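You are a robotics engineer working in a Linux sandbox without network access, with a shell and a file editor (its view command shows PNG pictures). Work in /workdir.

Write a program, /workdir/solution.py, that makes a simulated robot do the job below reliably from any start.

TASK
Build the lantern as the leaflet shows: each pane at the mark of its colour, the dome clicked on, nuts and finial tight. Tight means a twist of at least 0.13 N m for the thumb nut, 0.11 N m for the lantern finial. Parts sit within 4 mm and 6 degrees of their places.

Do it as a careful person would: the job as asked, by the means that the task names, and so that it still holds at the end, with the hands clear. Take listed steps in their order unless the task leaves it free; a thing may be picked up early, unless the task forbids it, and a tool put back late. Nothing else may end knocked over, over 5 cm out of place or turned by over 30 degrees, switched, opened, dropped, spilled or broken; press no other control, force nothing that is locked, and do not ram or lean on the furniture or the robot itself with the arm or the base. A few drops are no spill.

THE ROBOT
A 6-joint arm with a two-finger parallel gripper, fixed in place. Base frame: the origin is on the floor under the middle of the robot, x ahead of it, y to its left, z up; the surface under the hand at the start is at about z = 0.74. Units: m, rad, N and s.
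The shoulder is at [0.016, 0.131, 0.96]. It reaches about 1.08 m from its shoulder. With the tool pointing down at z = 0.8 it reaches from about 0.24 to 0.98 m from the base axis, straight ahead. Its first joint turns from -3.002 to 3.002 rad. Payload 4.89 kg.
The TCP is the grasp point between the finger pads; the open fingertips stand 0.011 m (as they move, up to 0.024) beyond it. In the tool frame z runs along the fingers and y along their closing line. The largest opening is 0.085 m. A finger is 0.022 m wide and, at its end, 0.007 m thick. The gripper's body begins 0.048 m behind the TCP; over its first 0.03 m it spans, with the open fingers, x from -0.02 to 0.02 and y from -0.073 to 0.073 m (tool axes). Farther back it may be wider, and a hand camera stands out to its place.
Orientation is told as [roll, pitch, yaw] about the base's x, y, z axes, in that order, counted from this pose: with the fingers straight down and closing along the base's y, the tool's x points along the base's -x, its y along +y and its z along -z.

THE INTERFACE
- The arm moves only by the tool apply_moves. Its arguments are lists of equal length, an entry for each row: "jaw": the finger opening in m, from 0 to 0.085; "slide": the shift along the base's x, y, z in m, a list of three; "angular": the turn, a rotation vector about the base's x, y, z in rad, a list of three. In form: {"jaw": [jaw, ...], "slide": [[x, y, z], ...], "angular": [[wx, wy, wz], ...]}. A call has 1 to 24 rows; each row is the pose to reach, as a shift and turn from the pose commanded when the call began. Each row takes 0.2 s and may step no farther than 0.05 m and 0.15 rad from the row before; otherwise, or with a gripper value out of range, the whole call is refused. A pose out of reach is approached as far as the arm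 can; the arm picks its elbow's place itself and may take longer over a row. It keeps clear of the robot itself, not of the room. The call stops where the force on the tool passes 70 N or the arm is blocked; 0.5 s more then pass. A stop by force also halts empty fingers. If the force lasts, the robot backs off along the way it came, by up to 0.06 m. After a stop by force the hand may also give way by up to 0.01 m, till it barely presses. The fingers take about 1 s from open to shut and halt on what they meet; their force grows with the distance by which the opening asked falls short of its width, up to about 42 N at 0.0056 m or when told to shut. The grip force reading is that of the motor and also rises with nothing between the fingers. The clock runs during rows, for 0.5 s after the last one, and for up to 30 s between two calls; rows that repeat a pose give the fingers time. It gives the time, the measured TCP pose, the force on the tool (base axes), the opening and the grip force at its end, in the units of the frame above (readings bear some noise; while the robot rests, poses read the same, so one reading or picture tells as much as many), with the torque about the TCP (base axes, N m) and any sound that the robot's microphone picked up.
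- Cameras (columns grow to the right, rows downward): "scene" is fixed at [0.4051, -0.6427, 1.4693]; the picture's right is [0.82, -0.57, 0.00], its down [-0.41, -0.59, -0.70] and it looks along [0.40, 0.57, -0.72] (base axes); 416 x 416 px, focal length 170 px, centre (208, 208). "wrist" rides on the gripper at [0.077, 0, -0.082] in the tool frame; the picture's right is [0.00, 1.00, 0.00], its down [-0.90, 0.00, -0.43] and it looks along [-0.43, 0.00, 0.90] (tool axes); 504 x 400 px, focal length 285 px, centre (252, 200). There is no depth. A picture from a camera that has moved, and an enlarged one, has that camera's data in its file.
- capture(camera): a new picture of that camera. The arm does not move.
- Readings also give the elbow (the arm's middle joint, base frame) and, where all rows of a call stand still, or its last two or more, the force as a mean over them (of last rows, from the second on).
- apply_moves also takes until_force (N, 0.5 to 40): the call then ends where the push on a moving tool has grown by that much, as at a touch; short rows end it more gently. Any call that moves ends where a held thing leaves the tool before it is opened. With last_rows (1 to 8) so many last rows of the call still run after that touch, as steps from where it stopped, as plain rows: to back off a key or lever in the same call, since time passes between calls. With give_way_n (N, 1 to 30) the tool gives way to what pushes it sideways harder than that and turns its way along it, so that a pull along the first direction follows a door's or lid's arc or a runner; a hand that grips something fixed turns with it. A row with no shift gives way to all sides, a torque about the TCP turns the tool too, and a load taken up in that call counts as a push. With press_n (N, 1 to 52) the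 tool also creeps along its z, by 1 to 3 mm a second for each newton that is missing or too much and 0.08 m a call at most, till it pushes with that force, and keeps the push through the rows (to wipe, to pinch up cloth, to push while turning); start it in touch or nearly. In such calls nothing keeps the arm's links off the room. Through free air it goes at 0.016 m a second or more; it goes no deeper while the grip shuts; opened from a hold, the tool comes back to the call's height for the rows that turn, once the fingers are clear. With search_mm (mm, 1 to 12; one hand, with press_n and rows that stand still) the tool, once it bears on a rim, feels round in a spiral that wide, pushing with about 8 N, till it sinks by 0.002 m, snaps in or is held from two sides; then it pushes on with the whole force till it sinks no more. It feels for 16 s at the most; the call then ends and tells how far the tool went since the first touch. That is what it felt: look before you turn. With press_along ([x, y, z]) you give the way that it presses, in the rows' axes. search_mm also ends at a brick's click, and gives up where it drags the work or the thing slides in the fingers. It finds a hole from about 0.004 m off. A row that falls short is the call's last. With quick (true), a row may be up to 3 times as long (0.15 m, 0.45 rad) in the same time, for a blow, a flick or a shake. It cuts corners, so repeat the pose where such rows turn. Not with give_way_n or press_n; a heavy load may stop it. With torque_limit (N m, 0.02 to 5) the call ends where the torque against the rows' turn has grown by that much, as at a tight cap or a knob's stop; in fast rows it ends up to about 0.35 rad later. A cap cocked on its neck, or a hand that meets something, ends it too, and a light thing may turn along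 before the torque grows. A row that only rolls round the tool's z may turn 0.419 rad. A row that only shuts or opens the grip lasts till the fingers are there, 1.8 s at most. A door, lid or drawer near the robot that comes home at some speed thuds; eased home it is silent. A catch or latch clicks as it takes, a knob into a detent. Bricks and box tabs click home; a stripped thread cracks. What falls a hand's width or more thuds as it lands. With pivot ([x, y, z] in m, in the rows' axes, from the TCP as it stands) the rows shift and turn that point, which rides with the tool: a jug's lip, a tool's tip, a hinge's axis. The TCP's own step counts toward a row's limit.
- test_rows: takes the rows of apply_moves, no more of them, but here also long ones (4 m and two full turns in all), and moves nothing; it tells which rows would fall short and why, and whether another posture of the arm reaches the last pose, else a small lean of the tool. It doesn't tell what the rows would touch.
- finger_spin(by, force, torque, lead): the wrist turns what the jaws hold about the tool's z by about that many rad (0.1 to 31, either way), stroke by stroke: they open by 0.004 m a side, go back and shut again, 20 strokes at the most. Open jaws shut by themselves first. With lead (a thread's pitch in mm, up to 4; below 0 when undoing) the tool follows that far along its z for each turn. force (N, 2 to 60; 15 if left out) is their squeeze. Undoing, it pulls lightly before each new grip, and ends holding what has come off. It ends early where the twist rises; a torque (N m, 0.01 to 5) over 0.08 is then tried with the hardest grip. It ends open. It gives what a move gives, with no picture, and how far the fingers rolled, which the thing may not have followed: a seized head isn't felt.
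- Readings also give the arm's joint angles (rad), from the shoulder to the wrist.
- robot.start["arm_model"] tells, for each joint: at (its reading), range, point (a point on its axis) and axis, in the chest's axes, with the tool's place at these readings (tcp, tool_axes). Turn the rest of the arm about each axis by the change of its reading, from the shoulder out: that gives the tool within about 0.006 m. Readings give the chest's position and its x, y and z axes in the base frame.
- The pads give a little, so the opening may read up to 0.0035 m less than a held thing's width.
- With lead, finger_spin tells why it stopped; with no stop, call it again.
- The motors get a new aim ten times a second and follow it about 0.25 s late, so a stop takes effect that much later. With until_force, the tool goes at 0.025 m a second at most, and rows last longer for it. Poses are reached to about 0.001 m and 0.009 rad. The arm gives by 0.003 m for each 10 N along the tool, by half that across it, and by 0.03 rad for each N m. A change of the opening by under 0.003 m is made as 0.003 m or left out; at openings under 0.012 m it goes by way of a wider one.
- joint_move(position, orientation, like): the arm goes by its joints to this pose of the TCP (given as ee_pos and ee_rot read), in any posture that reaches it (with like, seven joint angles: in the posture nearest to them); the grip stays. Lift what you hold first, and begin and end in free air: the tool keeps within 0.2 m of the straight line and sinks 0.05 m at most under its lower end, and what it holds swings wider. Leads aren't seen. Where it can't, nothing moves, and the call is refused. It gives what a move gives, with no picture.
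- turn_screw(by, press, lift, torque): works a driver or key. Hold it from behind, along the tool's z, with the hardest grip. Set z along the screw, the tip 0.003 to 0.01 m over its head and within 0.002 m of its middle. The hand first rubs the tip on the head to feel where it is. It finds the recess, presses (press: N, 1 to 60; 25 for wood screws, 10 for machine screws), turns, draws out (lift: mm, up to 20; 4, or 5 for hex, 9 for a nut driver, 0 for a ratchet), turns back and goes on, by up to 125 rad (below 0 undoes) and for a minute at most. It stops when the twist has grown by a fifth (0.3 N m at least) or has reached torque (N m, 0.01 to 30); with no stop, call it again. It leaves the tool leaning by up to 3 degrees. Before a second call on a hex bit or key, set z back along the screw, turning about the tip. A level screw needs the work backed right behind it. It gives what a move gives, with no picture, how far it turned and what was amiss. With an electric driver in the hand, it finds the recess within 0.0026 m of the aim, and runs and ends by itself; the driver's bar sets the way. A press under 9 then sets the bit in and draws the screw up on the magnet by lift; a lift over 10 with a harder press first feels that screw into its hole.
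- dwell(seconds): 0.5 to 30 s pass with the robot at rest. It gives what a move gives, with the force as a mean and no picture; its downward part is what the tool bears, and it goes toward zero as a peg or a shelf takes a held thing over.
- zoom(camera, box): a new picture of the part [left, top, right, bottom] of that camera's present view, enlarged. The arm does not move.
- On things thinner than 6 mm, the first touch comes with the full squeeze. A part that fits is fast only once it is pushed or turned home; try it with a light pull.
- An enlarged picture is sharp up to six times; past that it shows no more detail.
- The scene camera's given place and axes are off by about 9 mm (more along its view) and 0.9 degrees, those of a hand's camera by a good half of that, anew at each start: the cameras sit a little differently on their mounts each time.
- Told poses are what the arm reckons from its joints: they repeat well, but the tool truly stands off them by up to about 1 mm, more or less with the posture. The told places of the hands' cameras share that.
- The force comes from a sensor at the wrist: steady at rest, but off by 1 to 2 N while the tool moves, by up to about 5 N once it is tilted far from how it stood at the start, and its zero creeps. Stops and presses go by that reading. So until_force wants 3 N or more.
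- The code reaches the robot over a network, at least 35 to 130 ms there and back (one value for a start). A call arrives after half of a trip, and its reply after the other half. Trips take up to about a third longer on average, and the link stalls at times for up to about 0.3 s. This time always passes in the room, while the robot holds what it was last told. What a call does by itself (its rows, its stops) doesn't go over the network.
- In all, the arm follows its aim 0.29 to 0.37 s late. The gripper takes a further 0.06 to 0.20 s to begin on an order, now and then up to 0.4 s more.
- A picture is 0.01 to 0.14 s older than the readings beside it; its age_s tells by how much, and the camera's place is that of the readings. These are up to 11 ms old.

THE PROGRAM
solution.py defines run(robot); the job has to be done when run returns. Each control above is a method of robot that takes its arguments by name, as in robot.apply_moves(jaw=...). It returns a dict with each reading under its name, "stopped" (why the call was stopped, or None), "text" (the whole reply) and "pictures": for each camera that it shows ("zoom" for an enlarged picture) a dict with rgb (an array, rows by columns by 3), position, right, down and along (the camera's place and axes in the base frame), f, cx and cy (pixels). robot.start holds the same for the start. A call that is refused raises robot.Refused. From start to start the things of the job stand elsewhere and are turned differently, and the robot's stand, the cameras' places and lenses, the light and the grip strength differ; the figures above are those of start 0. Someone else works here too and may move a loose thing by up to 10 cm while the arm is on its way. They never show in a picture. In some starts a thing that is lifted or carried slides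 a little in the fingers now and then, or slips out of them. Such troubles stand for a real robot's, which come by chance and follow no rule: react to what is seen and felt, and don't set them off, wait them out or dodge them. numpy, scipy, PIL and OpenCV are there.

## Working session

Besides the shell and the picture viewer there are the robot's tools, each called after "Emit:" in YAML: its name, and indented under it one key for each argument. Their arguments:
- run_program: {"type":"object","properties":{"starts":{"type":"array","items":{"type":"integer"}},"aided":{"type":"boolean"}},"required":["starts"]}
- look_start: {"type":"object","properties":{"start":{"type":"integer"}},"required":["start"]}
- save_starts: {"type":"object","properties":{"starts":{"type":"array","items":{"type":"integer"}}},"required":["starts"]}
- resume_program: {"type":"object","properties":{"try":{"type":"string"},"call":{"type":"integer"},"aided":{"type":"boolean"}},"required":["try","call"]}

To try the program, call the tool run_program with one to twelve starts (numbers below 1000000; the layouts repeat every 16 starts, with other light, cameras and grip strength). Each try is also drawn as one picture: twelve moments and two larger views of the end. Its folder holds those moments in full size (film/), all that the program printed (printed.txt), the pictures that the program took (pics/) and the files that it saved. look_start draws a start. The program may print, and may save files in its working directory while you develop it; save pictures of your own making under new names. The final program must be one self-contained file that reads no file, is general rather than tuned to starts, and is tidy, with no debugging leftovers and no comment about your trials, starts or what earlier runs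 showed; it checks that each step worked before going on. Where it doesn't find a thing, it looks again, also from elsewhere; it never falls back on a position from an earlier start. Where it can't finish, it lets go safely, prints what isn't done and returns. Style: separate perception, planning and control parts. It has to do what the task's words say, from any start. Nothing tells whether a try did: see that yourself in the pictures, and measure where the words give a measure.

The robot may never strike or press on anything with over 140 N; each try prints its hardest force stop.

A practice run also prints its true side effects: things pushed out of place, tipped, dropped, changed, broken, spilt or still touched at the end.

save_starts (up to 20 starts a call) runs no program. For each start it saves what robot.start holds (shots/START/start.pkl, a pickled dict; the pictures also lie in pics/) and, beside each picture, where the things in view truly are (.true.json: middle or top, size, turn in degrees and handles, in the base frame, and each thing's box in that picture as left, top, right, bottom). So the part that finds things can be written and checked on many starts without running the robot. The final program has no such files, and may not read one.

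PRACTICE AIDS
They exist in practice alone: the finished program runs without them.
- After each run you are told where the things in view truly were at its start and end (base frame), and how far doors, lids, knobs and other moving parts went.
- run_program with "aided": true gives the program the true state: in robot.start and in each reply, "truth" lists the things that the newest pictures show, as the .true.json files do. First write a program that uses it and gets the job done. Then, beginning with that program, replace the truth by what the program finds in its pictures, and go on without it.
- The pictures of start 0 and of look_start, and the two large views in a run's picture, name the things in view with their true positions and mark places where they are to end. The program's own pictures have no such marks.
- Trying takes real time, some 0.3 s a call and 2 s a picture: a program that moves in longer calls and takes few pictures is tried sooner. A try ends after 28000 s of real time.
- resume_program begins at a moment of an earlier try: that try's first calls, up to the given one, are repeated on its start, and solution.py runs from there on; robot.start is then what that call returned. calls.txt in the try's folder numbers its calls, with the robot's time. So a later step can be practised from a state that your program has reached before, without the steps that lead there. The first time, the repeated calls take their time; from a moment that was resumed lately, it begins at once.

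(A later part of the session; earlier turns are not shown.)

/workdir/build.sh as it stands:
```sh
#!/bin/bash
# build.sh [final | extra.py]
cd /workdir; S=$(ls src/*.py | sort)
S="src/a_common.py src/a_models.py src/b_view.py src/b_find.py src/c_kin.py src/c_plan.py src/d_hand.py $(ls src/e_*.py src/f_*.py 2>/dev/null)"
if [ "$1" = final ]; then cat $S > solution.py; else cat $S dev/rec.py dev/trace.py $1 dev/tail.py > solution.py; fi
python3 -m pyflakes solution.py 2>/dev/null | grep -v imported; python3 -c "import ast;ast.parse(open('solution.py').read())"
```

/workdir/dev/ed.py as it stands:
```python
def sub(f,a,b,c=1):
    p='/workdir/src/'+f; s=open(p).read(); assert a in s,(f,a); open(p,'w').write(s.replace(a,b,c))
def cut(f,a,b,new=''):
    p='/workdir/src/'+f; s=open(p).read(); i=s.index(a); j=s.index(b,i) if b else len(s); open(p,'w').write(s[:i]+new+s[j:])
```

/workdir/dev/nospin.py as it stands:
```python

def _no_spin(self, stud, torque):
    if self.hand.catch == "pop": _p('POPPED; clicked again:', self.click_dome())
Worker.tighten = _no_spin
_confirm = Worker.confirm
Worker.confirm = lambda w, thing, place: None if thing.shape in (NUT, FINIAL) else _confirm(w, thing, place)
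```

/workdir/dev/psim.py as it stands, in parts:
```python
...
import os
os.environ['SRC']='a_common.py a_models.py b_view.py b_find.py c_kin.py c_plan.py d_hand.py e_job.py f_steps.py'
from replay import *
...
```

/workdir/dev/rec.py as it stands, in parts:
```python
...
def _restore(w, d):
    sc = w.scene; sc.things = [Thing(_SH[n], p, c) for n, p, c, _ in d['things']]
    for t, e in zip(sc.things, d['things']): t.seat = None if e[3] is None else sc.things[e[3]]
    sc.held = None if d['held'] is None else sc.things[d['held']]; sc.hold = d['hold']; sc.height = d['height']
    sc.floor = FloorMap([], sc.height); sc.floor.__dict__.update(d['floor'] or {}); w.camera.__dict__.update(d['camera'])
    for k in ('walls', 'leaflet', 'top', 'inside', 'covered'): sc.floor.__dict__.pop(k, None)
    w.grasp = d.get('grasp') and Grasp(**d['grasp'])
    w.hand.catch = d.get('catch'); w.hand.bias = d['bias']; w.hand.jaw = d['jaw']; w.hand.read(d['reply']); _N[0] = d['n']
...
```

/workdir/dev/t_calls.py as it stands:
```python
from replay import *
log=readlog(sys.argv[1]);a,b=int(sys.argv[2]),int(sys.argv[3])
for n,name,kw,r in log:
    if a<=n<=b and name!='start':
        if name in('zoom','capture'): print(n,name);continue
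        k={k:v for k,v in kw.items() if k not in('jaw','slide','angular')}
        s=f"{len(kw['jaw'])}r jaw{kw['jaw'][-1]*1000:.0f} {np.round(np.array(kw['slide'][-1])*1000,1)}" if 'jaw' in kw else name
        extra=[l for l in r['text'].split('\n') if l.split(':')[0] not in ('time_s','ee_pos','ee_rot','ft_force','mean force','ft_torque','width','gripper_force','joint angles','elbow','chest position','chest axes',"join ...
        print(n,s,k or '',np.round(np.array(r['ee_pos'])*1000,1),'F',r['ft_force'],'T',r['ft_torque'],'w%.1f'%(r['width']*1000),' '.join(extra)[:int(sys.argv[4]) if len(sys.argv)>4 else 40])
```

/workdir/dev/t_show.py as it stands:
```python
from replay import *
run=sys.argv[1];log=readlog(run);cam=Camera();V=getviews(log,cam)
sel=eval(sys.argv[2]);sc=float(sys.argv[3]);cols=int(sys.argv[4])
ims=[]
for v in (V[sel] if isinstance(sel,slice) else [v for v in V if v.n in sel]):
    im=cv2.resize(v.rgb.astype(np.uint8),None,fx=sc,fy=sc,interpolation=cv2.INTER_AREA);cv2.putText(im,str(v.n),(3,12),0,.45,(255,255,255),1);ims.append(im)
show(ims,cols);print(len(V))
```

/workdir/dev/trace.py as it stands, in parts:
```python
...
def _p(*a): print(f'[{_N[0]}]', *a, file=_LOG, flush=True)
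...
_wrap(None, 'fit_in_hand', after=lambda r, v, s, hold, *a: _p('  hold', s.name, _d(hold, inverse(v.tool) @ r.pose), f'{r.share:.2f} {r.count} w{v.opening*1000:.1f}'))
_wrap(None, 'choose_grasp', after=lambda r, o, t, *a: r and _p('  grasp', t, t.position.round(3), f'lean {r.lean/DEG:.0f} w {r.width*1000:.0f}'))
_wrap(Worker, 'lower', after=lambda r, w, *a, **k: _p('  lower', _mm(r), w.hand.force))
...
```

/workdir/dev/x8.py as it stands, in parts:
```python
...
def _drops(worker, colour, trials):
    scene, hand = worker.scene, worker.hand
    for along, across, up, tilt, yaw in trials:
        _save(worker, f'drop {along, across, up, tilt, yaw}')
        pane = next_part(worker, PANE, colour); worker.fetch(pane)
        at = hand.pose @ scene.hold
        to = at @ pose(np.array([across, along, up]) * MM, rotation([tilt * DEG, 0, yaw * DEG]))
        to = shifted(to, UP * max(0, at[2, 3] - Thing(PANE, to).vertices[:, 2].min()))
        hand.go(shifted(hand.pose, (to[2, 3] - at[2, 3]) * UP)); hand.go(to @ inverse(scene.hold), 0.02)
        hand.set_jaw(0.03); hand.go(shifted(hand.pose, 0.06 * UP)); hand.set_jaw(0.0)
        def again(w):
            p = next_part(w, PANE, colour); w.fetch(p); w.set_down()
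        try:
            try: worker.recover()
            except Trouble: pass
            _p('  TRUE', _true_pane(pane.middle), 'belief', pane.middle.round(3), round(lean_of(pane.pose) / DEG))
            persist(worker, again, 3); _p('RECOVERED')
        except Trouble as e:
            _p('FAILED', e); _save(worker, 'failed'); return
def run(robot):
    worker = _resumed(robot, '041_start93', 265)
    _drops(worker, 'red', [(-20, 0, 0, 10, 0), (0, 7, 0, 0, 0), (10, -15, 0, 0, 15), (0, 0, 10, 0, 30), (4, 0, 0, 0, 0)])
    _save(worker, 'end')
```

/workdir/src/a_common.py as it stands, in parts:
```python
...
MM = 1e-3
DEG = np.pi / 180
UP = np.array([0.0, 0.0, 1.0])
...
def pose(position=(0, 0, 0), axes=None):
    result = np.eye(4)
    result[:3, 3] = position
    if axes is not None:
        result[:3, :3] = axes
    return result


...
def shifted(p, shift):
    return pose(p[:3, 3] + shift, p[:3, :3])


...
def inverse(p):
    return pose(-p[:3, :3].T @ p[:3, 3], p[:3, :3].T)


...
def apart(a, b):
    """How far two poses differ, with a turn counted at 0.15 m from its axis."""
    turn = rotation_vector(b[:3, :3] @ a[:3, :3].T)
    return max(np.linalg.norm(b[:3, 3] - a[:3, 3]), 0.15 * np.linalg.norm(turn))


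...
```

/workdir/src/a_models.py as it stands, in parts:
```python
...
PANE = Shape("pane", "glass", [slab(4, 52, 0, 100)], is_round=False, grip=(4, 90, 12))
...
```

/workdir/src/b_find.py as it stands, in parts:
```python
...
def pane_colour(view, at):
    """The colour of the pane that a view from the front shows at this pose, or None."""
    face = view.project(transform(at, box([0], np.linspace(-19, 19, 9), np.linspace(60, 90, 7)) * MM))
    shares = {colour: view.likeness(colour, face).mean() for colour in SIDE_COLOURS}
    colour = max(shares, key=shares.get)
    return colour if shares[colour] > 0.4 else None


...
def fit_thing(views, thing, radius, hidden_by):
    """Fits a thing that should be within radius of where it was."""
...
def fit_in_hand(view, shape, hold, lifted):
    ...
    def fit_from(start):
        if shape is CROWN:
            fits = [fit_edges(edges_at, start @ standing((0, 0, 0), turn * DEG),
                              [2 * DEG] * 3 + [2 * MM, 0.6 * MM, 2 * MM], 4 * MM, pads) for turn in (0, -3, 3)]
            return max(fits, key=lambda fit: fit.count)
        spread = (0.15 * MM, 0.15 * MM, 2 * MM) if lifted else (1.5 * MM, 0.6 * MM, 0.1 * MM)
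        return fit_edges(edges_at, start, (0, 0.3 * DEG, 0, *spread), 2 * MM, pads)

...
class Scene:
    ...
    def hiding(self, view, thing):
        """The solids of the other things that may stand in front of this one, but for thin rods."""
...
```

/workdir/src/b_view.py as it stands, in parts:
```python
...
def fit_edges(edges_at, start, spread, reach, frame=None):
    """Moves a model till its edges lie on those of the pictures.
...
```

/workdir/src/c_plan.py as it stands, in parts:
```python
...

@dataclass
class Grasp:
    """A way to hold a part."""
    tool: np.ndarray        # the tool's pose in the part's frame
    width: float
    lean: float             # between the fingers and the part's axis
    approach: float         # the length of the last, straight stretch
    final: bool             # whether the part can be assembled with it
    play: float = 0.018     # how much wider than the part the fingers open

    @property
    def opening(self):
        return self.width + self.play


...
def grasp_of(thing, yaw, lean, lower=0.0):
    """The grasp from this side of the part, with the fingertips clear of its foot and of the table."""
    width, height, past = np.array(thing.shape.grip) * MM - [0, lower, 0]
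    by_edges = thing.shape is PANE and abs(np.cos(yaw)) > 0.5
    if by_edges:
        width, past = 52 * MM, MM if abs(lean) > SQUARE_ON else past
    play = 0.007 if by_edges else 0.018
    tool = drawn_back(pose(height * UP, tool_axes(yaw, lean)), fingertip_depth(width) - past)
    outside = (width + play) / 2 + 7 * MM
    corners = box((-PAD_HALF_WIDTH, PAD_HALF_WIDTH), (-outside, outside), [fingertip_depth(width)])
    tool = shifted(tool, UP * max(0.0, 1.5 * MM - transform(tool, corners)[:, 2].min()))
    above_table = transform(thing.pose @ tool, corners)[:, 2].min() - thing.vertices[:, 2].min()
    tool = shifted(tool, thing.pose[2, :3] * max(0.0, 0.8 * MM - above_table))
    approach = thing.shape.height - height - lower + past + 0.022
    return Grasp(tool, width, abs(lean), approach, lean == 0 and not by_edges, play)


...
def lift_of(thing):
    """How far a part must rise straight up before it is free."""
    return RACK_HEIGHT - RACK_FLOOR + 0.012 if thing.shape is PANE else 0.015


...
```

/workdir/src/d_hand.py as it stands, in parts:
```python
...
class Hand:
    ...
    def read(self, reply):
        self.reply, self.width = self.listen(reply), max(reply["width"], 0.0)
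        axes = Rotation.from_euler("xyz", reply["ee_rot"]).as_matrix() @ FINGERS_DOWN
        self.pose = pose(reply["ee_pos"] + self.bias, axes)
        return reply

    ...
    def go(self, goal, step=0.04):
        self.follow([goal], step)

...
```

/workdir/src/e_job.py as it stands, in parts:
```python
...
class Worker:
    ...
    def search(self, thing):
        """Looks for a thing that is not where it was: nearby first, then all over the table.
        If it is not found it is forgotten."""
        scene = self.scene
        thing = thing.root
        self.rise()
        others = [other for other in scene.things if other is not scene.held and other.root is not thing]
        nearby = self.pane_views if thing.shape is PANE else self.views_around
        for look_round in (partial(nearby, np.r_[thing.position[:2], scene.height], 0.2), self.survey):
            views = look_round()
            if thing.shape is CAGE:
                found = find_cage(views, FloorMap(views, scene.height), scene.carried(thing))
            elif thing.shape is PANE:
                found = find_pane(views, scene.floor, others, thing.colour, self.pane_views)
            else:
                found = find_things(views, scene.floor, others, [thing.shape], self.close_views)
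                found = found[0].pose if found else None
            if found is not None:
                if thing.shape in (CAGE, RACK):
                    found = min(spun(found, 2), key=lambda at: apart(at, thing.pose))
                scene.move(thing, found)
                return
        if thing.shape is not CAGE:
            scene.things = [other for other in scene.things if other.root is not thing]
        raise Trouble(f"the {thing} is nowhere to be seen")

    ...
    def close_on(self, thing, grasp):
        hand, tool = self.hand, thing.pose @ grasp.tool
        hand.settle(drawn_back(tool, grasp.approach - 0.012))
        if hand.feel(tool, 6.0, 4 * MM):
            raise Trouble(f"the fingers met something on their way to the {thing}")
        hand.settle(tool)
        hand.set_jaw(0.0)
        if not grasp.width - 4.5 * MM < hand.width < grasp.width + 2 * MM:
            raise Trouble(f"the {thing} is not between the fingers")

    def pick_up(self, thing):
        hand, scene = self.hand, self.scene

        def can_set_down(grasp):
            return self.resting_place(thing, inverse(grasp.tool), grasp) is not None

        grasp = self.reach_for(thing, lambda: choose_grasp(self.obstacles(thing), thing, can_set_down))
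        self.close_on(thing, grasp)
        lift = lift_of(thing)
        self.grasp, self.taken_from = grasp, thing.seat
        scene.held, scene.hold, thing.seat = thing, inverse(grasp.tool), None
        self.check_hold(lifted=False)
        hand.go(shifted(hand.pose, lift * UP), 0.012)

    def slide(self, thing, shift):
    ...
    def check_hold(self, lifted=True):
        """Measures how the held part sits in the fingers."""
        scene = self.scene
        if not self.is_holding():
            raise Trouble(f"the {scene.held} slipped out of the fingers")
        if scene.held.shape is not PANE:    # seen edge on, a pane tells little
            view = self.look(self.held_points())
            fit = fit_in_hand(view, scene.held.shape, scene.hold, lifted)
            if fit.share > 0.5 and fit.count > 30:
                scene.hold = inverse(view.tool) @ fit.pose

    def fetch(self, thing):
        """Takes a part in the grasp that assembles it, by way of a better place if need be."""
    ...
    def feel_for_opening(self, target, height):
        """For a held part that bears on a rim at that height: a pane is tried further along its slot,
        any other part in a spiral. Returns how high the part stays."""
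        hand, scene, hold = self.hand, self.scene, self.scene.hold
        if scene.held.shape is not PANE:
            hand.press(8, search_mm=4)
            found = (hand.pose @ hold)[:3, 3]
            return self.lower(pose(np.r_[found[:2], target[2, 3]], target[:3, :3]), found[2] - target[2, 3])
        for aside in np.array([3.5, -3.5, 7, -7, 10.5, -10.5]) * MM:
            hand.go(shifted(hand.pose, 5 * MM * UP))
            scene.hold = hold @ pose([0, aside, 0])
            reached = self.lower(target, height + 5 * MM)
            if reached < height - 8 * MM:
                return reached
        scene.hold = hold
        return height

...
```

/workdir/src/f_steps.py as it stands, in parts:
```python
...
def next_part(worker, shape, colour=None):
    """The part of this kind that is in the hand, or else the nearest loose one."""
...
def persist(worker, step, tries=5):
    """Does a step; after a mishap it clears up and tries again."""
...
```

```bash
cd /workdir/dev && python3 - <<'EOF'
from ed import *
sub('b_find.py',"""        if thing.shape is PANE:
            return pane_colour(view, thing.pose) == thing.colour
        fit = fit_thing([view], thing, 3 * MM, self.hiding(view, thing))
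        return fit.share > 0.5 and fit.count > 30 and apart(fit.pose, thing.pose) < 2.5 * MM
""","""        is_pane = thing.shape is PANE
        if is_pane and pane_colour(view, thing.pose) != thing.colour:
            return False
        if is_pane and thing.seat is self.cage:     # the posts hide its edges
            return True
        share, play = (0.75, 4 * MM) if is_pane else (0.5, 2.5 * MM)
        fit = fit_thing([view], thing, 3 * MM, self.hiding(view, thing))
        return fit.share > share and fit.count > 30 and apart(fit.pose, thing.pose) < play
""")
sub('e_job.py',"if not grasp.width - 4.5 * MM < hand.width","if not max(grasp.width - 4.5 * MM, 1.5 * MM) < hand.width")
sub('e_job.py',"""        self.close_on(thing, grasp)
        lift = lift_of(thing)
        self.grasp, self.taken_from = grasp, thing.seat
        scene.held, scene.hold, thing.seat = thing, inverse(grasp.tool), None
        self.check_hold(lifted=False)
        hand.go(shifted(hand.pose, lift * UP), 0.012)
""","""        self.grasp, self.taken_from, thing.seat = grasp, thing.seat, None
        self.close_on(thing, grasp)
        scene.held, scene.hold = thing, inverse(grasp.tool)
        self.check_hold(lifted=False)
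        hand.go(shifted(hand.pose, lift_of(thing) * UP), 0.012)
""")
s=open('x8.py').read().replace("[(-20, 0, 0, 10, 0), (0, 7, 0, 0, 0), (10, -15, 0, 0, 15), (0, 0, 10, 0, 30), (4, 0, 0, 0, 0)]","[(4, 0, 0, 0, 0), (0, 7, 0, 0, 0), (0, 7, 0, 0, 0), (10, -15, 0, 0, 15), (0, 0, 10, 0, 30), (6, 0, 0, 0, 0)]")
open('x8.py','w').write(s)
EOF
cd .. && ./build.sh dev/nospin.py\ dev/x8.py; grep -n "w4\.[0-9]\|w[0-9]\.[0-9]" -o -h runs/041*/trace.txt | cut -d: -f2 | sort | uniq -c
```

```text
      4 w5.1
      2 w5.2
      9 w5.3
```

Emit:
resume_program:
  try: "041_start93"
  call: 265
  aided: true

```text
start 93: the program ran to its end; ended at 1238 s after 393 calls; force stops 0; side effects: none; picture: runs/047_start93/film.png
truly, at the start (base frame, m): lantern cage middle [0.643, 0.366, 0.807], turned -89.0 degrees; lantern pane middle [0.467, 0.71, 0.798], turned 9.0 degrees; lantern pane middle [0.479, 0.639, 0.798], turned 9.0 degrees; lantern pane middle [0.49, 0.568, 0.798], turned 9.0 degrees; lantern pane middle [0.502, 0.497, 0.798], turned 9.0 degrees; lantern pane middle [0.604, 0.745, 0.798], turned -1.0 degrees; lantern pane middle [0.603, 0.673, 0.798], turned -1.0 degrees; lantern pane middle [0.603, 0.601, 0.798], turned -1.0 degrees; lantern pane middle [0.602, 0.529, 0.798], turned -1.0 degrees; candle holder middle [0.702, 0.623, 0.774], turned 125.0 degrees; short candle middle [0.505, 0.318, 0.769], turned 33.0 degrees; lantern crown middle [0.39, 0.173, 0.75], turned -4.0 degrees; lantern bead middle [0.822, -0.046, 0.752], turned -161.0 degrees; thumb nut middle [0.556, 0.025, 0.751], turned 109.0 degrees; thumb nut middle [0.497, 0.012, 0.751], turned -166.0 degrees; thumb nut middle [0.596, -0.035, 0.751], turned -107.0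 degrees
truly, at the end (base frame, m): lantern cage middle [0.643, 0.366, 0.807], turned -89.0 degrees; lantern pane middle [0.696, 0.314, 0.81], turned -44.0 degrees; lantern pane middle [0.642, 0.44, 0.81], turned -89.0 degrees; lantern pane middle [0.604, 0.745, 0.798], turned -1.0 degrees; lantern pane middle [0.718, 0.366, 0.81], turned 1.0 degrees; lantern pane middle [0.474, 0.493, 0.798], turned -175.0 degrees; lantern pane middle [0.589, 0.417, 0.81], turned -44.0 degrees; candle holder middle [0.643, 0.366, 0.794], turned 96.0 degrees; short candle middle [0.643, 0.365, 0.839], turned 34.0 degrees; lantern bead middle [0.822, -0.046, 0.752], turned -161.0 degrees; lantern dome middle [0.804, 0.135, 0.804], turned -16.0 degrees; pane holder middle [0.469, 0.602, 0.755], turned -85.0 degrees; pane holder middle [0.603, 0.637, 0.755], turned -91.0 degrees
exception
```

```bash
cd /workdir && grep -vE "refit [rc][a]|true-held" runs/047_start93/trace.txt | cut -c1-170 | head -110
```

```text
[265] --- t=516 drop (4, 0, 0, 0, 0)
[265]   grasp red pane [0.602 0.603 0.747] lean 0 w 4
[283]   shows red pane False
[285]   shows red pane False
[287]   shows red pane False
[287]   SEARCH red pane
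[314]   found red pane [0.603 0.61  0.793] upright False
[314]   TRUE [([0.603, 0.56, 0.795], 90, -1.0)] belief [0.602 0.56  0.793] 90
[314] --- t=608 []
[314]   grasp pane [0.36  0.52  0.741] lean 75 w 52
[314]   grasp pane [0.36  0.52  0.741] lean 75 w 52
[314]   grasp pane [0.36  0.52  0.741] lean 75 w 52
[314]   grasp pane [0.36  0.52  0.741] lean 75 w 52
[314]   grasp pane [0.335 0.589 0.741] lean 75 w 52
[314]   grasp pane [0.335 0.589 0.741] lean 75 w 52
[314]   grasp pane [0.335 0.589 0.741] lean 75 w 52
[314]   grasp pane [0.335 0.589 0.741] lean 75 w 52
[314]   grasp pane [0.376 0.45  0.741] lean 75 w 52
[314]   grasp pane [0.376 0.45  0.741] lean 75 w 52
[314]   grasp pane [0.376 0.45  0.741] lean 75 w 52
[314]   grasp pane [0.376 0.45  0.741] lean 75 w 52
[314]   grasp pane [0.36  0.52  0.741] lean 75 w 52
[314]   grasp pane [0.36  0.52  0.741] lean 75 w 52
[314]   grasp pane [0.36  0.52  0.741] lean 75 w 52
[314]   grasp pane [0.36  0.52  0.741] lean 75 w 52
[314]   grasp pane [0.335 0.589 0.741] lean 75 w 52
[314]   grasp pane [0.335 0.589 0.741] lean 75 w 52
[314]   grasp pane [0.335 0.589 0.741] lean 75 w 52
[314]   grasp pane [0.335 0.589 0.741] lean 75 w 52
[314]   grasp pane [0.376 0.45  0.741] lean 75 w 52
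[314]   grasp pane [0.376 0.45  0.741] lean 75 w 52
[314]   grasp pane [0.376 0.45  0.741] lean 75 w 52
[314]   grasp pane [0.376 0.45  0.741] lean 75 w 52
[314]   grasp pane [0.36  0.52  0.741] lean 75 w 52
[314]   grasp pane [0.36  0.52  0.741] lean 75 w 52
[314]   grasp pane [0.36  0.52  0.741] lean 75 w 52
[314]   grasp pane [0.36  0.52  0.741] lean 75 w 52
[314]   grasp pane [0.335 0.589 0.741] lean 75 w 52
[314]   grasp pane [0.335 0.589 0.741] lean 75 w 52
[314]   grasp pane [0.335 0.589 0.741] lean 75 w 52
[314]   grasp pane [0.335 0.589 0.741] lean 75 w 52
[314]   grasp pane [0.376 0.45  0.741] lean 75 w 52
[314]   grasp pane [0.376 0.45  0.741] lean 75 w 52
[314]   grasp pane [0.376 0.45  0.741] lean 75 w 52
[314]   grasp pane [0.376 0.45  0.741] lean 75 w 52
[314]   grasp pane [0.36  0.52  0.741] lean 75 w 52
[314]   grasp pane [0.36  0.52  0.741] lean 75 w 52
[314]   grasp pane [0.36  0.52  0.741] lean 75 w 52
[314]   grasp pane [0.36  0.52  0.741] lean 75 w 52
[314]   grasp pane [0.335 0.589 0.741] lean 75 w 52
[314]   grasp pane [0.335 0.589 0.741] lean 75 w 52
[314]   grasp pane [0.335 0.589 0.741] lean 75 w 52
[314]   grasp pane [0.335 0.589 0.741] lean 75 w 52
[314]   grasp pane [0.376 0.45  0.741] lean 75 w 52
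[314]   grasp pane [0.376 0.45  0.741] lean 75 w 52
[314]   grasp pane [0.376 0.45  0.741] lean 75 w 52
[314]   grasp pane [0.376 0.45  0.741] lean 75 w 52
[314]   grasp red pane [0.601 0.51  0.793] lean 65 w 4
[317]   refit red pane [ 0.5 -2.3  0. ] r[-0.  -0.   0.3] 0.99 108
[330]   lower -2.0 [ 4.9 -0.3 -0.8]
[332]   grasp red pane [0.478 0.638 0.747] lean 0 w 4
[349]   lower 0.6 [-0.3 -0.1  0.8]
[351] RECOVERED
[351] --- t=678 drop (0, 7, 0, 0, 0)
[351]   grasp red pane [0.501 0.498 0.747] lean 0 w 4
[364]     heard  thud
[368]   shows red pane False
[370]   shows red pane False
[372]   shows red pane False
[375]   refit red pane [ 0.5 -3.3  0. ] r[ 0.   0.  -8.5] 0.10 17
[375]   shows red pane False
[375]   SEARCH red pane
[403]   found red pane [0.4   0.475 0.743] upright False
[403]   TRUE [([0.449, 0.482, 0.757], 72, -171.0)] belief [0.447 0.482 0.759] 71
[403] --- t=773 []
[403]   grasp red pane [0.4   0.475 0.743] lean 65 w 52
[406]   refit red pane [ 0.6 -0.1  0. ] r[-0.   0.   0.2] 0.50 117
[421]   lower 22.7 [ 4.   1.8 -1.6]
[430]   lower 25.0 [ 4.7  2.4 -1.4]
[434]   lower 24.9 [ 3.8  2.  -1.7]
[438]   lower 24.8 [ 3.5  2.  -2.2]
[442]   lower 24.7 [ 3.8  2.1 -1.7]
[445]   lower 25.0 [ 4.1  1.8 -1.7]
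[449]   lower 24.8 [ 3.9  2.  -1.2]
[453]   lower 25.1 [ 4.   1.9 -1.6]
[464]   lower 25.2 [ 3.6  2.4 -1.6]
[467] TROUBLE the red pane does not go in
[475]   lower 25.5 [ 4.4  2.2 -1.5]
[484]   lower 25.1 [ 3.7  2.  -1.5]
[487]   lower 25.3 [ 4.4  1.7 -0.8]
[490]   lower 25.6 [ 4.   1.6 -1.6]
[494]   lower 25.1 [ 4.1  2.  -1.4]
[497]   lower 25.2 [ 3.6  1.7 -1.6]
[501]   lower 25.3 [ 3.7  1.9 -1.2]
[504]   lower 25.3 [ 4.3  1.5 -1.5]
[515]   lower 26.7 [ 4.1  2.  -1.3]
[518] TROUBLE the red pane does not go in
[526]   lower 27.0 [ 4.1  1.9 -1.5]
[534]   lower 26.9 [ 3.9  1.9 -0.9]
[538]   lower 26.7 [ 4.   1.8 -1.2]
[543]   lower 5.0 [ 4.2  1.9 -0.7]
[546]   grasp red pane [0.501 0.498 0.747] lean 0 w 4
[566]   lower 22.6 [ 0.  -0.2  2.4]
[573]   lower 22.5 [-0.1 -0.4  1.5]
[578]   lower 1.8 [-0.1 -0.3  1.3]
[580] RECOVERED
[580] --- t=1097 drop (0, 7, 0, 0, 0)
[580]   grasp red pane [0.476 0.494 0.747] lean 0 w 4
[597]   refit red pane [6.3 0.2 0. ] r[ 0.  0. -7.] 0.65 106
[597]   shows red pane False
```

```bash
cd /workdir && grep -vE "refit [rc][a]|true-held|grasp pane" runs/047_start93/trace.txt | cut -c1-170 | tail -22; grep -E "^\[(40[3-9]|41[0-9]|42[0-9])\]" runs/047_start93/trace.txt | grep -v "grasp pane"; cd dev; python3 t_calls.py 047_start93 406 431 130; python3 t_show.py 047_start93 "[406,416,417,418,424,426,427,563]" 0.8 4
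```

```text
[631]   TRUE [([0.484, 0.495, 0.82], 0, -176.0)] belief [0.483 0.495 0.818] 0
[631] --- t=1192 []
[631]   grasp red pane [0.483 0.495 0.768] lean 0 w 4
[634]   refit red pane [-0.6  1.1  0. ] r[ 0.  0. -0.] 0.97 114
[646]   lower -1.5 [-0.3 -0.1  1.1]
[648] RECOVERED
[648] --- t=1223 drop (10, -15, 0, 0, 15)
[648]   grasp red pane [0.476 0.494 0.747] lean 0 w 4
[658] TROUBLE a part slipped out of the fingers
[658] Traceback (most recent call last):
  File "solution.py", line 2648, in run
  File "solution.py", line 2644, in run
  File "solution.py", line 2627, in _drops
  File "solution.py", line 2129, in fetch
  File "solution.py", line 2080, in pick_up
  File "solution.py", line 1778, in go
  File "solution.py", line 1773, in follow
  File "solution.py", line 1756, in run
  File "solution.py", line 2561, in f
  File "solution.py", line 1749, in call
<run_path>.Trouble: a part slipped out of the fingers

[403]   found red pane [0.4   0.475 0.743] upright False
[403]   TRUE [([0.449, 0.482, 0.757], 72, -171.0)] belief [0.447 0.482 0.759] 71
[403] --- t=773 []
[403]   grasp red pane [0.4   0.475 0.743] lean 65 w 52
[406]   refit red pane [ 0.6 -0.1  0. ] r[-0.   0.   0.2] 0.50 117
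[412]      true-held [-1.5  0.3  2.3] tilt 72 yaw 11.0
[415]   refit rack [2.2 0.5 0. ] r[ 0.   0.  -1.6] 1.00 11
[417]   refit rack [0.1 0.  0. ] r[0.  0.  0.1] 1.00 83
[418]      true-held [-1.6 -0.1  4.1] tilt 1 yaw 3.7
[421]   lower 22.7 [ 4.   1.8 -1.6]
[424]   refit rack [2.  0.5 0. ] r[ 0.   0.  -1.5] 1.00 10
[426]   refit rack [0.1 0.  0. ] r[ 0.  0. -0.] 1.00 83
[427]      true-held [-0.4 -0.   6.1] tilt 1 yaw 0.3
406 zoom
407 4r jaw59 [ -0.9  -0.8 -12.2]  [461.4 485.6 802. ] F [-0.9, -0.5, 1.0] T [0.07, -0.13, 0.03] w59.2 
408 2r jaw59 [0.4 0.3 0.7]  [461.4 485.6 803.2] F [-0.7, -0.4, 0.7] T [0.06, -0.08, 0.03] w59.2 
409 10r jaw59 [ -2.7  -2.  -32.3] {'until_force': 6.0} [459.  484.4 770.5] F [-0.6, -0.4, 0.6] T [0.06, -0.07, 0.03] w59.2 
410 4r jaw59 [-0.3 -0.8  0.4]  [458.7 483.2 771.2] F [-0.5, -0.5, 1.0] T [0.08, -0.05, 0.02] w59.2 
411 2r jaw59 [-0.   0.4 -0.3]  [458.7 483.2 771.2] F [-0.5, -0.7, 0.9] T [0.09, -0.05, 0.02] w59.2 
412 2r jaw0 [0. 0. 0.]  [458.7 483.3 771.4] F [-0.7, -0.9, 3.4] T [0.07, 0.0, 0.02] w51.9 
413 6r jaw0 [ 0.  0. 34.]  [458.7 483.9 804.7] F [-1.1, -0.2, 0.1] T [0.02, -0.14, 0.02] w51.9 
414 13r jaw0 [35.4 12.1 52.6]  [494.2 495.3 857.3] F [4.1, 1.7, -3.3] T [-0.05, -0.18, -0.19] w51.9 
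415 zoom
416 20r jaw0 [  0.4  85.7 205.4]  [ 494.7  581.7 1062.5] F [0.3, 0.0, -0.1] T [-0.02, 0.05, 0.0] w51.9 
417 zoom
418 20r jaw0 [  -0.3  -85.8 -217.4]  [493.9 495.8 845.2] F [4.1, 1.9, -3.1] T [-0.07, -0.15, -0.19] w51.9 
419 4r jaw0 [ 0.6  0.3 -6.9]  [494.8 495.7 838.2] F [4.1, 1.9, -3.3] T [-0.05, -0.17, -0.19] w51.9 
420 2r jaw0 [-0.3  0.4  0.1]  [494.8 495.7 838.3] F [4.0, 1.9, -3.0] T [-0.07, -0.13, -0.2] w51.9 
421 9r jaw0 [ -0.3   0.4 -23. ] {'until_force': 6.0} [494.2 496.5 834. ] F [4.0, 1.8, -1.6] T [-0.06, -0.09, -0.19] w51.9 stopped in row 5: the force on the tool changed by as much as was asked; the commanded pose now lies on the row's line, as far alo
422 5r jaw0 [ 0.   0.  11.3] {'until_force': 7.0} [494.1 496.7 845.2] F [3.9, 2.3, -3.4] T [-0.07, -0.18, -0.27] w51.9 
423 4r jaw0 [ 0.4 -0.6 12.1]  [495.1 495.7 857.6] F [3.9, 2.0, -3.6] T [-0.06, -0.22, -0.23] w51.9 
424 zoom
425 20r jaw0 [ -0.6  85.1 205.2]  [ 494.4  580.9 1062.5] F [0.2, -0.6, -0.1] T [0.07, 0.03, 0.01] w51.9 
426 zoom
427 20r jaw0 [  -0.1  -84.9 -217.3]  [493.7 495.5 845.2] F [4.0, 1.8, -2.8] T [-0.07, -0.09, -0.19] w51.9 
428 4r jaw0 [ 0.9  0.6 -6.9]  [495.1 496.6 838.3] F [3.8, 1.9, -2.6] T [-0.08, -0.1, -0.21] w51.9 
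429 2r jaw0 [-0.5 -0.5  0. ]  [495.1 496.6 838.2] F [4.1, 2.0, -2.5] T [-0.08, -0.06, -0.2] w51.9 
430 9r jaw0 [ -0.5  -0.5 -22.9] {'until_force': 6.0} [494.6 496.5 836.3] F [4.7, 2.4, -1.4] T [-0.08, -0.11, -0.22] w51.9 stopped in row 4: the force on the tool changed by as much as was asked; the commanded pose now lies on the row's line, as far alo
431 4r jaw0 [0. 0. 5.]  [494.5 496.5 840.8] F [3.9, 1.8, -3.5] T [-0.05, -0.2, -0.21] w51.9 
83
```

View /workdir/dev/v.png

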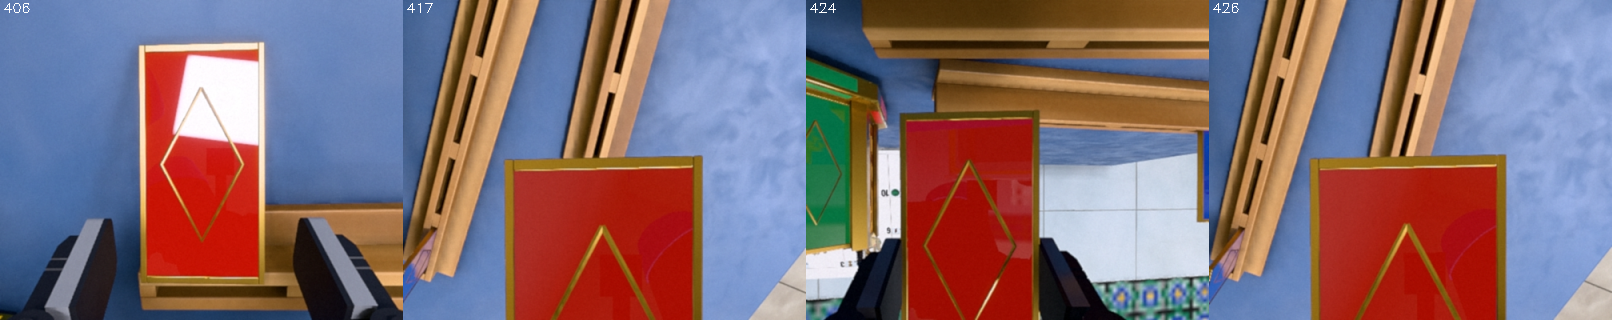

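```bash
cd /workdir/dev && python3 - <<'EOF'
from ed import *
sub('b_find.py',"""    slid up or down. The crown, held at its rim, may also have turned any way.\"\"\"""","""    slid up or down. The crown, held at its rim, may also have turned any way, and a pane that
    is held by its edges may have swung.\"\"\"""")
sub('b_find.py',"""        spread = (0.15 * MM, 0.15 * MM, 2 * MM) if lifted""","""        if shape is PANE:
            return fit_edges(edges_at, start, (0, 3 * DEG, 0, 3 * MM, 0.3 * MM, 3 * MM), 3 * MM, pads)
        spread = (0.15 * MM, 0.15 * MM, 2 * MM) if lifted""")
sub('c_plan.py',"""    play: float = 0.018     # how much wider than the part the fingers open

    @property
    def opening(self):
        return self.width + self.play
""","""    by_edges: bool = False  # whether it spans a pane's width

    @property
    def opening(self):
        return opening_for(self.width, self.by_edges)
""")
sub('c_plan.py',"""@dataclass
class Grasp:""","""def opening_for(width, by_edges):
    return width + (0.007 if by_edges else 0.018)


@dataclass
class Grasp:""")
sub('c_plan.py',"""    play = 0.007 if by_edges else 0.018
""","")
sub('c_plan.py',"outside = (width + play) / 2 + 7 * MM","outside = opening_for(width, by_edges) / 2 + 7 * MM")
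sub('c_plan.py',"lean == 0 and not by_edges, play)","lean == 0 and not by_edges, by_edges)")
sub('e_job.py',"""        if scene.held.shape is not PANE:    # seen edge on, a pane tells little
""","""        if scene.held.shape is not PANE or self.grasp.by_edges:     # seen edge on, a pane tells little
""")
sub('e_job.py',"""a pane is tried further along its slot,
        any other part in a spiral.""","""a pane is tried to both sides along the
        pads, any other part in a spiral.""")
sub('e_job.py',"""        for aside in np.array([3.5, -3.5, 7, -7, 10.5, -10.5]) * MM:
            hand.go(shifted(hand.pose, 5 * MM * UP))
            scene.hold = hold @ pose([0, aside, 0])
""","""        step = np.array([1.5, 0, 0] if self.grasp.by_edges else [0, 3.5, 0]) * MM
        for count in (1, -1, 2, -2, 3, -3):
            hand.go(shifted(hand.pose, 5 * MM * UP))
            scene.hold = hold @ pose(count * step)
""")
s=open('x8.py').read().replace("[(4, 0, 0, 0, 0), (0, 7, 0, 0, 0), (0, 7, 0, 0, 0), (10, -15, 0, 0, 15), (0, 0, 10, 0, 30), (6, 0, 0, 0, 0)]","[(0, 7, 0, 0, 0), (10, -15, 0, 0, 15), (0, 0, 10, 0, 30), (0, 25, 0, 0, 5)]")
s=s.replace("pane = next_part(worker, PANE, colour); worker.fetch(pane)\n","persist(worker, lambda w: w.fetch(next_part(w, PANE, colour))); pane = scene.held\n").replace("'041_start93', 265","'047_start93', 351")
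open('x8.py','w').write(s)
s=open('trace.py').read().replace("after=lambda r, o, t, *a: r and _p('  grasp'","after=lambda r, o, t, *a: r and (t.colour or t.shape is not PANE) and _p('  grasp'")
open('trace.py','w').write(s)
s=open('rec.py').read().replace("Grasp(**d['grasp'])","Grasp(**{k: v for k, v in d['grasp'].items() if k != 'play'})")
open('rec.py','w').write(s)
EOF
cd .. && ./build.sh dev/nospin.py\ dev/x8.py; sed -n '350,352p' runs/047_start93/calls.txt
```

```text
350 675.7 s apply_moves
351 677.5 s apply_moves
352 678.8 s apply_moves
```

Emit:
resume_program:
  try: "047_start93"
  call: 351
  aided: true

```text
start 93: the program ran to its end; ended at 904 s after 122 calls; force stops 0; side effects: none; picture: runs/048_start93/film.png
truly, at the start (base frame, m): lantern cage middle [0.643, 0.366, 0.807], turned -89.0 degrees; lantern pane middle [0.467, 0.71, 0.798], turned 9.0 degrees; lantern pane middle [0.479, 0.639, 0.798], turned 9.0 degrees; lantern pane middle [0.49, 0.568, 0.798], turned 9.0 degrees; lantern pane middle [0.502, 0.497, 0.798], turned 9.0 degrees; lantern pane middle [0.604, 0.745, 0.798], turned -1.0 degrees; lantern pane middle [0.603, 0.673, 0.798], turned -1.0 degrees; lantern pane middle [0.603, 0.601, 0.798], turned -1.0 degrees; lantern pane middle [0.602, 0.529, 0.798], turned -1.0 degrees; candle holder middle [0.702, 0.623, 0.774], turned 125.0 degrees; short candle middle [0.505, 0.318, 0.769], turned 33.0 degrees; lantern crown middle [0.39, 0.173, 0.75], turned -4.0 degrees; lantern bead middle [0.822, -0.046, 0.752], turned -161.0 degrees; thumb nut middle [0.556, 0.025, 0.751], turned 109.0 degrees; thumb nut middle [0.497, 0.012, 0.751], turned -166.0 degrees; thumb nut middle [0.596, -0.035, 0.751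], turned -107.0 degrees
truly, at the end (base frame, m): lantern cage middle [0.643, 0.366, 0.807], turned -89.0 degrees; lantern pane middle [0.696, 0.314, 0.81], turned -44.0 degrees; lantern pane middle [0.642, 0.44, 0.81], turned -89.0 degrees; lantern pane middle [0.591, 0.313, 0.81], turned -134.0 degrees; lantern pane middle [0.569, 0.366, 0.81], turned 1.0 degrees; lantern pane middle [0.604, 0.745, 0.798], turned -1.0 degrees; lantern pane middle [0.718, 0.366, 0.81], turned 1.0 degrees; lantern pane middle [0.527, 0.406, 0.742], turned -101.0 degrees; lantern pane middle [0.589, 0.417, 0.81], turned -44.0 degrees; candle holder middle [0.643, 0.366, 0.794], turned 96.0 degrees; short candle middle [0.643, 0.365, 0.839], turned 34.0 degrees; lantern crown middle [0.39, 0.173, 0.75], turned -4.0 degrees; lantern bead middle [0.822, -0.046, 0.752], turned -161.0 degrees; thumb nut middle [0.556, 0.025, 0.751], turned 109.0 degrees; thumb nut middle [0.497, 0.012, 0.751], turned -166.0 degrees; thumb nut middle [0.596, -0.035, 0.751], turned -107.0 degrees
```

```bash
cd /workdir && grep -vE "refit [rc][a]|shows" runs/048_start93/trace.txt | cut -c1-170 | head -110
```

```text
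[351] --- t=678 drop (0, 7, 0, 0, 0)
[351] --- t=678 []
[351]   grasp red pane [0.501 0.498 0.747] lean 0 w 4
[360]      true-held [ 2.9 -0.8 -0.6] tilt 180 yaw -0.3
[369]   refit red pane [1.6 0.4 0. ] r[0.  0.  1.3] 0.37 62
[371]   refit red pane [-1.3 -2.   0. ] r[0.  0.  1.4] 0.41 60
[373]   refit red pane [-1.3 -1.8  0. ] r[ 0.   0.  -0.3] 0.39 55
[376]   refit red pane [-0.2 -2.2  0. ] r[ 0.   0.  -2.3] 0.67 111
[376]   SEARCH red pane
[403]   found red pane [0.508 0.496 0.769] upright True
[403]   TRUE [([0.51, 0.496, 0.82], 180, 9.0)] belief [0.508 0.496 0.819] 0
[403] --- t=774 []
[403]   grasp red pane [0.508 0.496 0.769] lean 0 w 4
[406]   refit red pane [-0.4  0.3  0. ] r[-0.  0. -0.] 0.98 116
[412]      true-held [ 0.4 -0.6 -1.5] tilt 180 yaw 0.1
[416]      true-held [ 0.2 -0.7 -1.4] tilt 180 yaw -0.4
[420]   lower -0.9 [-0.3 -0.7  0.9]
[422] RECOVERED
[422] --- t=808 drop (10, -15, 0, 0, 15)
[422] --- t=808 []
[422]   grasp red pane [0.501 0.498 0.747] lean 0 w 4
[430]      true-held [ 2.  -1.4 -1.3] tilt 180 yaw -0.4
[446]   SEARCH red pane
[473]   found red pane [0.536 0.455 0.743] upright False
[473]   TRUE [([0.527, 0.406, 0.742], 90, -101.0)] belief [0.525 0.406 0.743] 90
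[473] --- t=904 []
[473] TROUBLE no grasp reaches the red pane
[473] TROUBLE no grasp reaches the red pane
[473] TROUBLE no grasp reaches the red pane
[473] FAILED no grasp reaches the red pane
[473] --- t=904 failed
[473] --- t=904 end
[473] END
```

```bash
cd /workdir && ./build.sh && cp -r src /tmp/src_v1 && du -sh runs && df -h . | tail -1
```

```text
4.8G	runs
/dev/vda        252G  6.3G   75G   8% /
```

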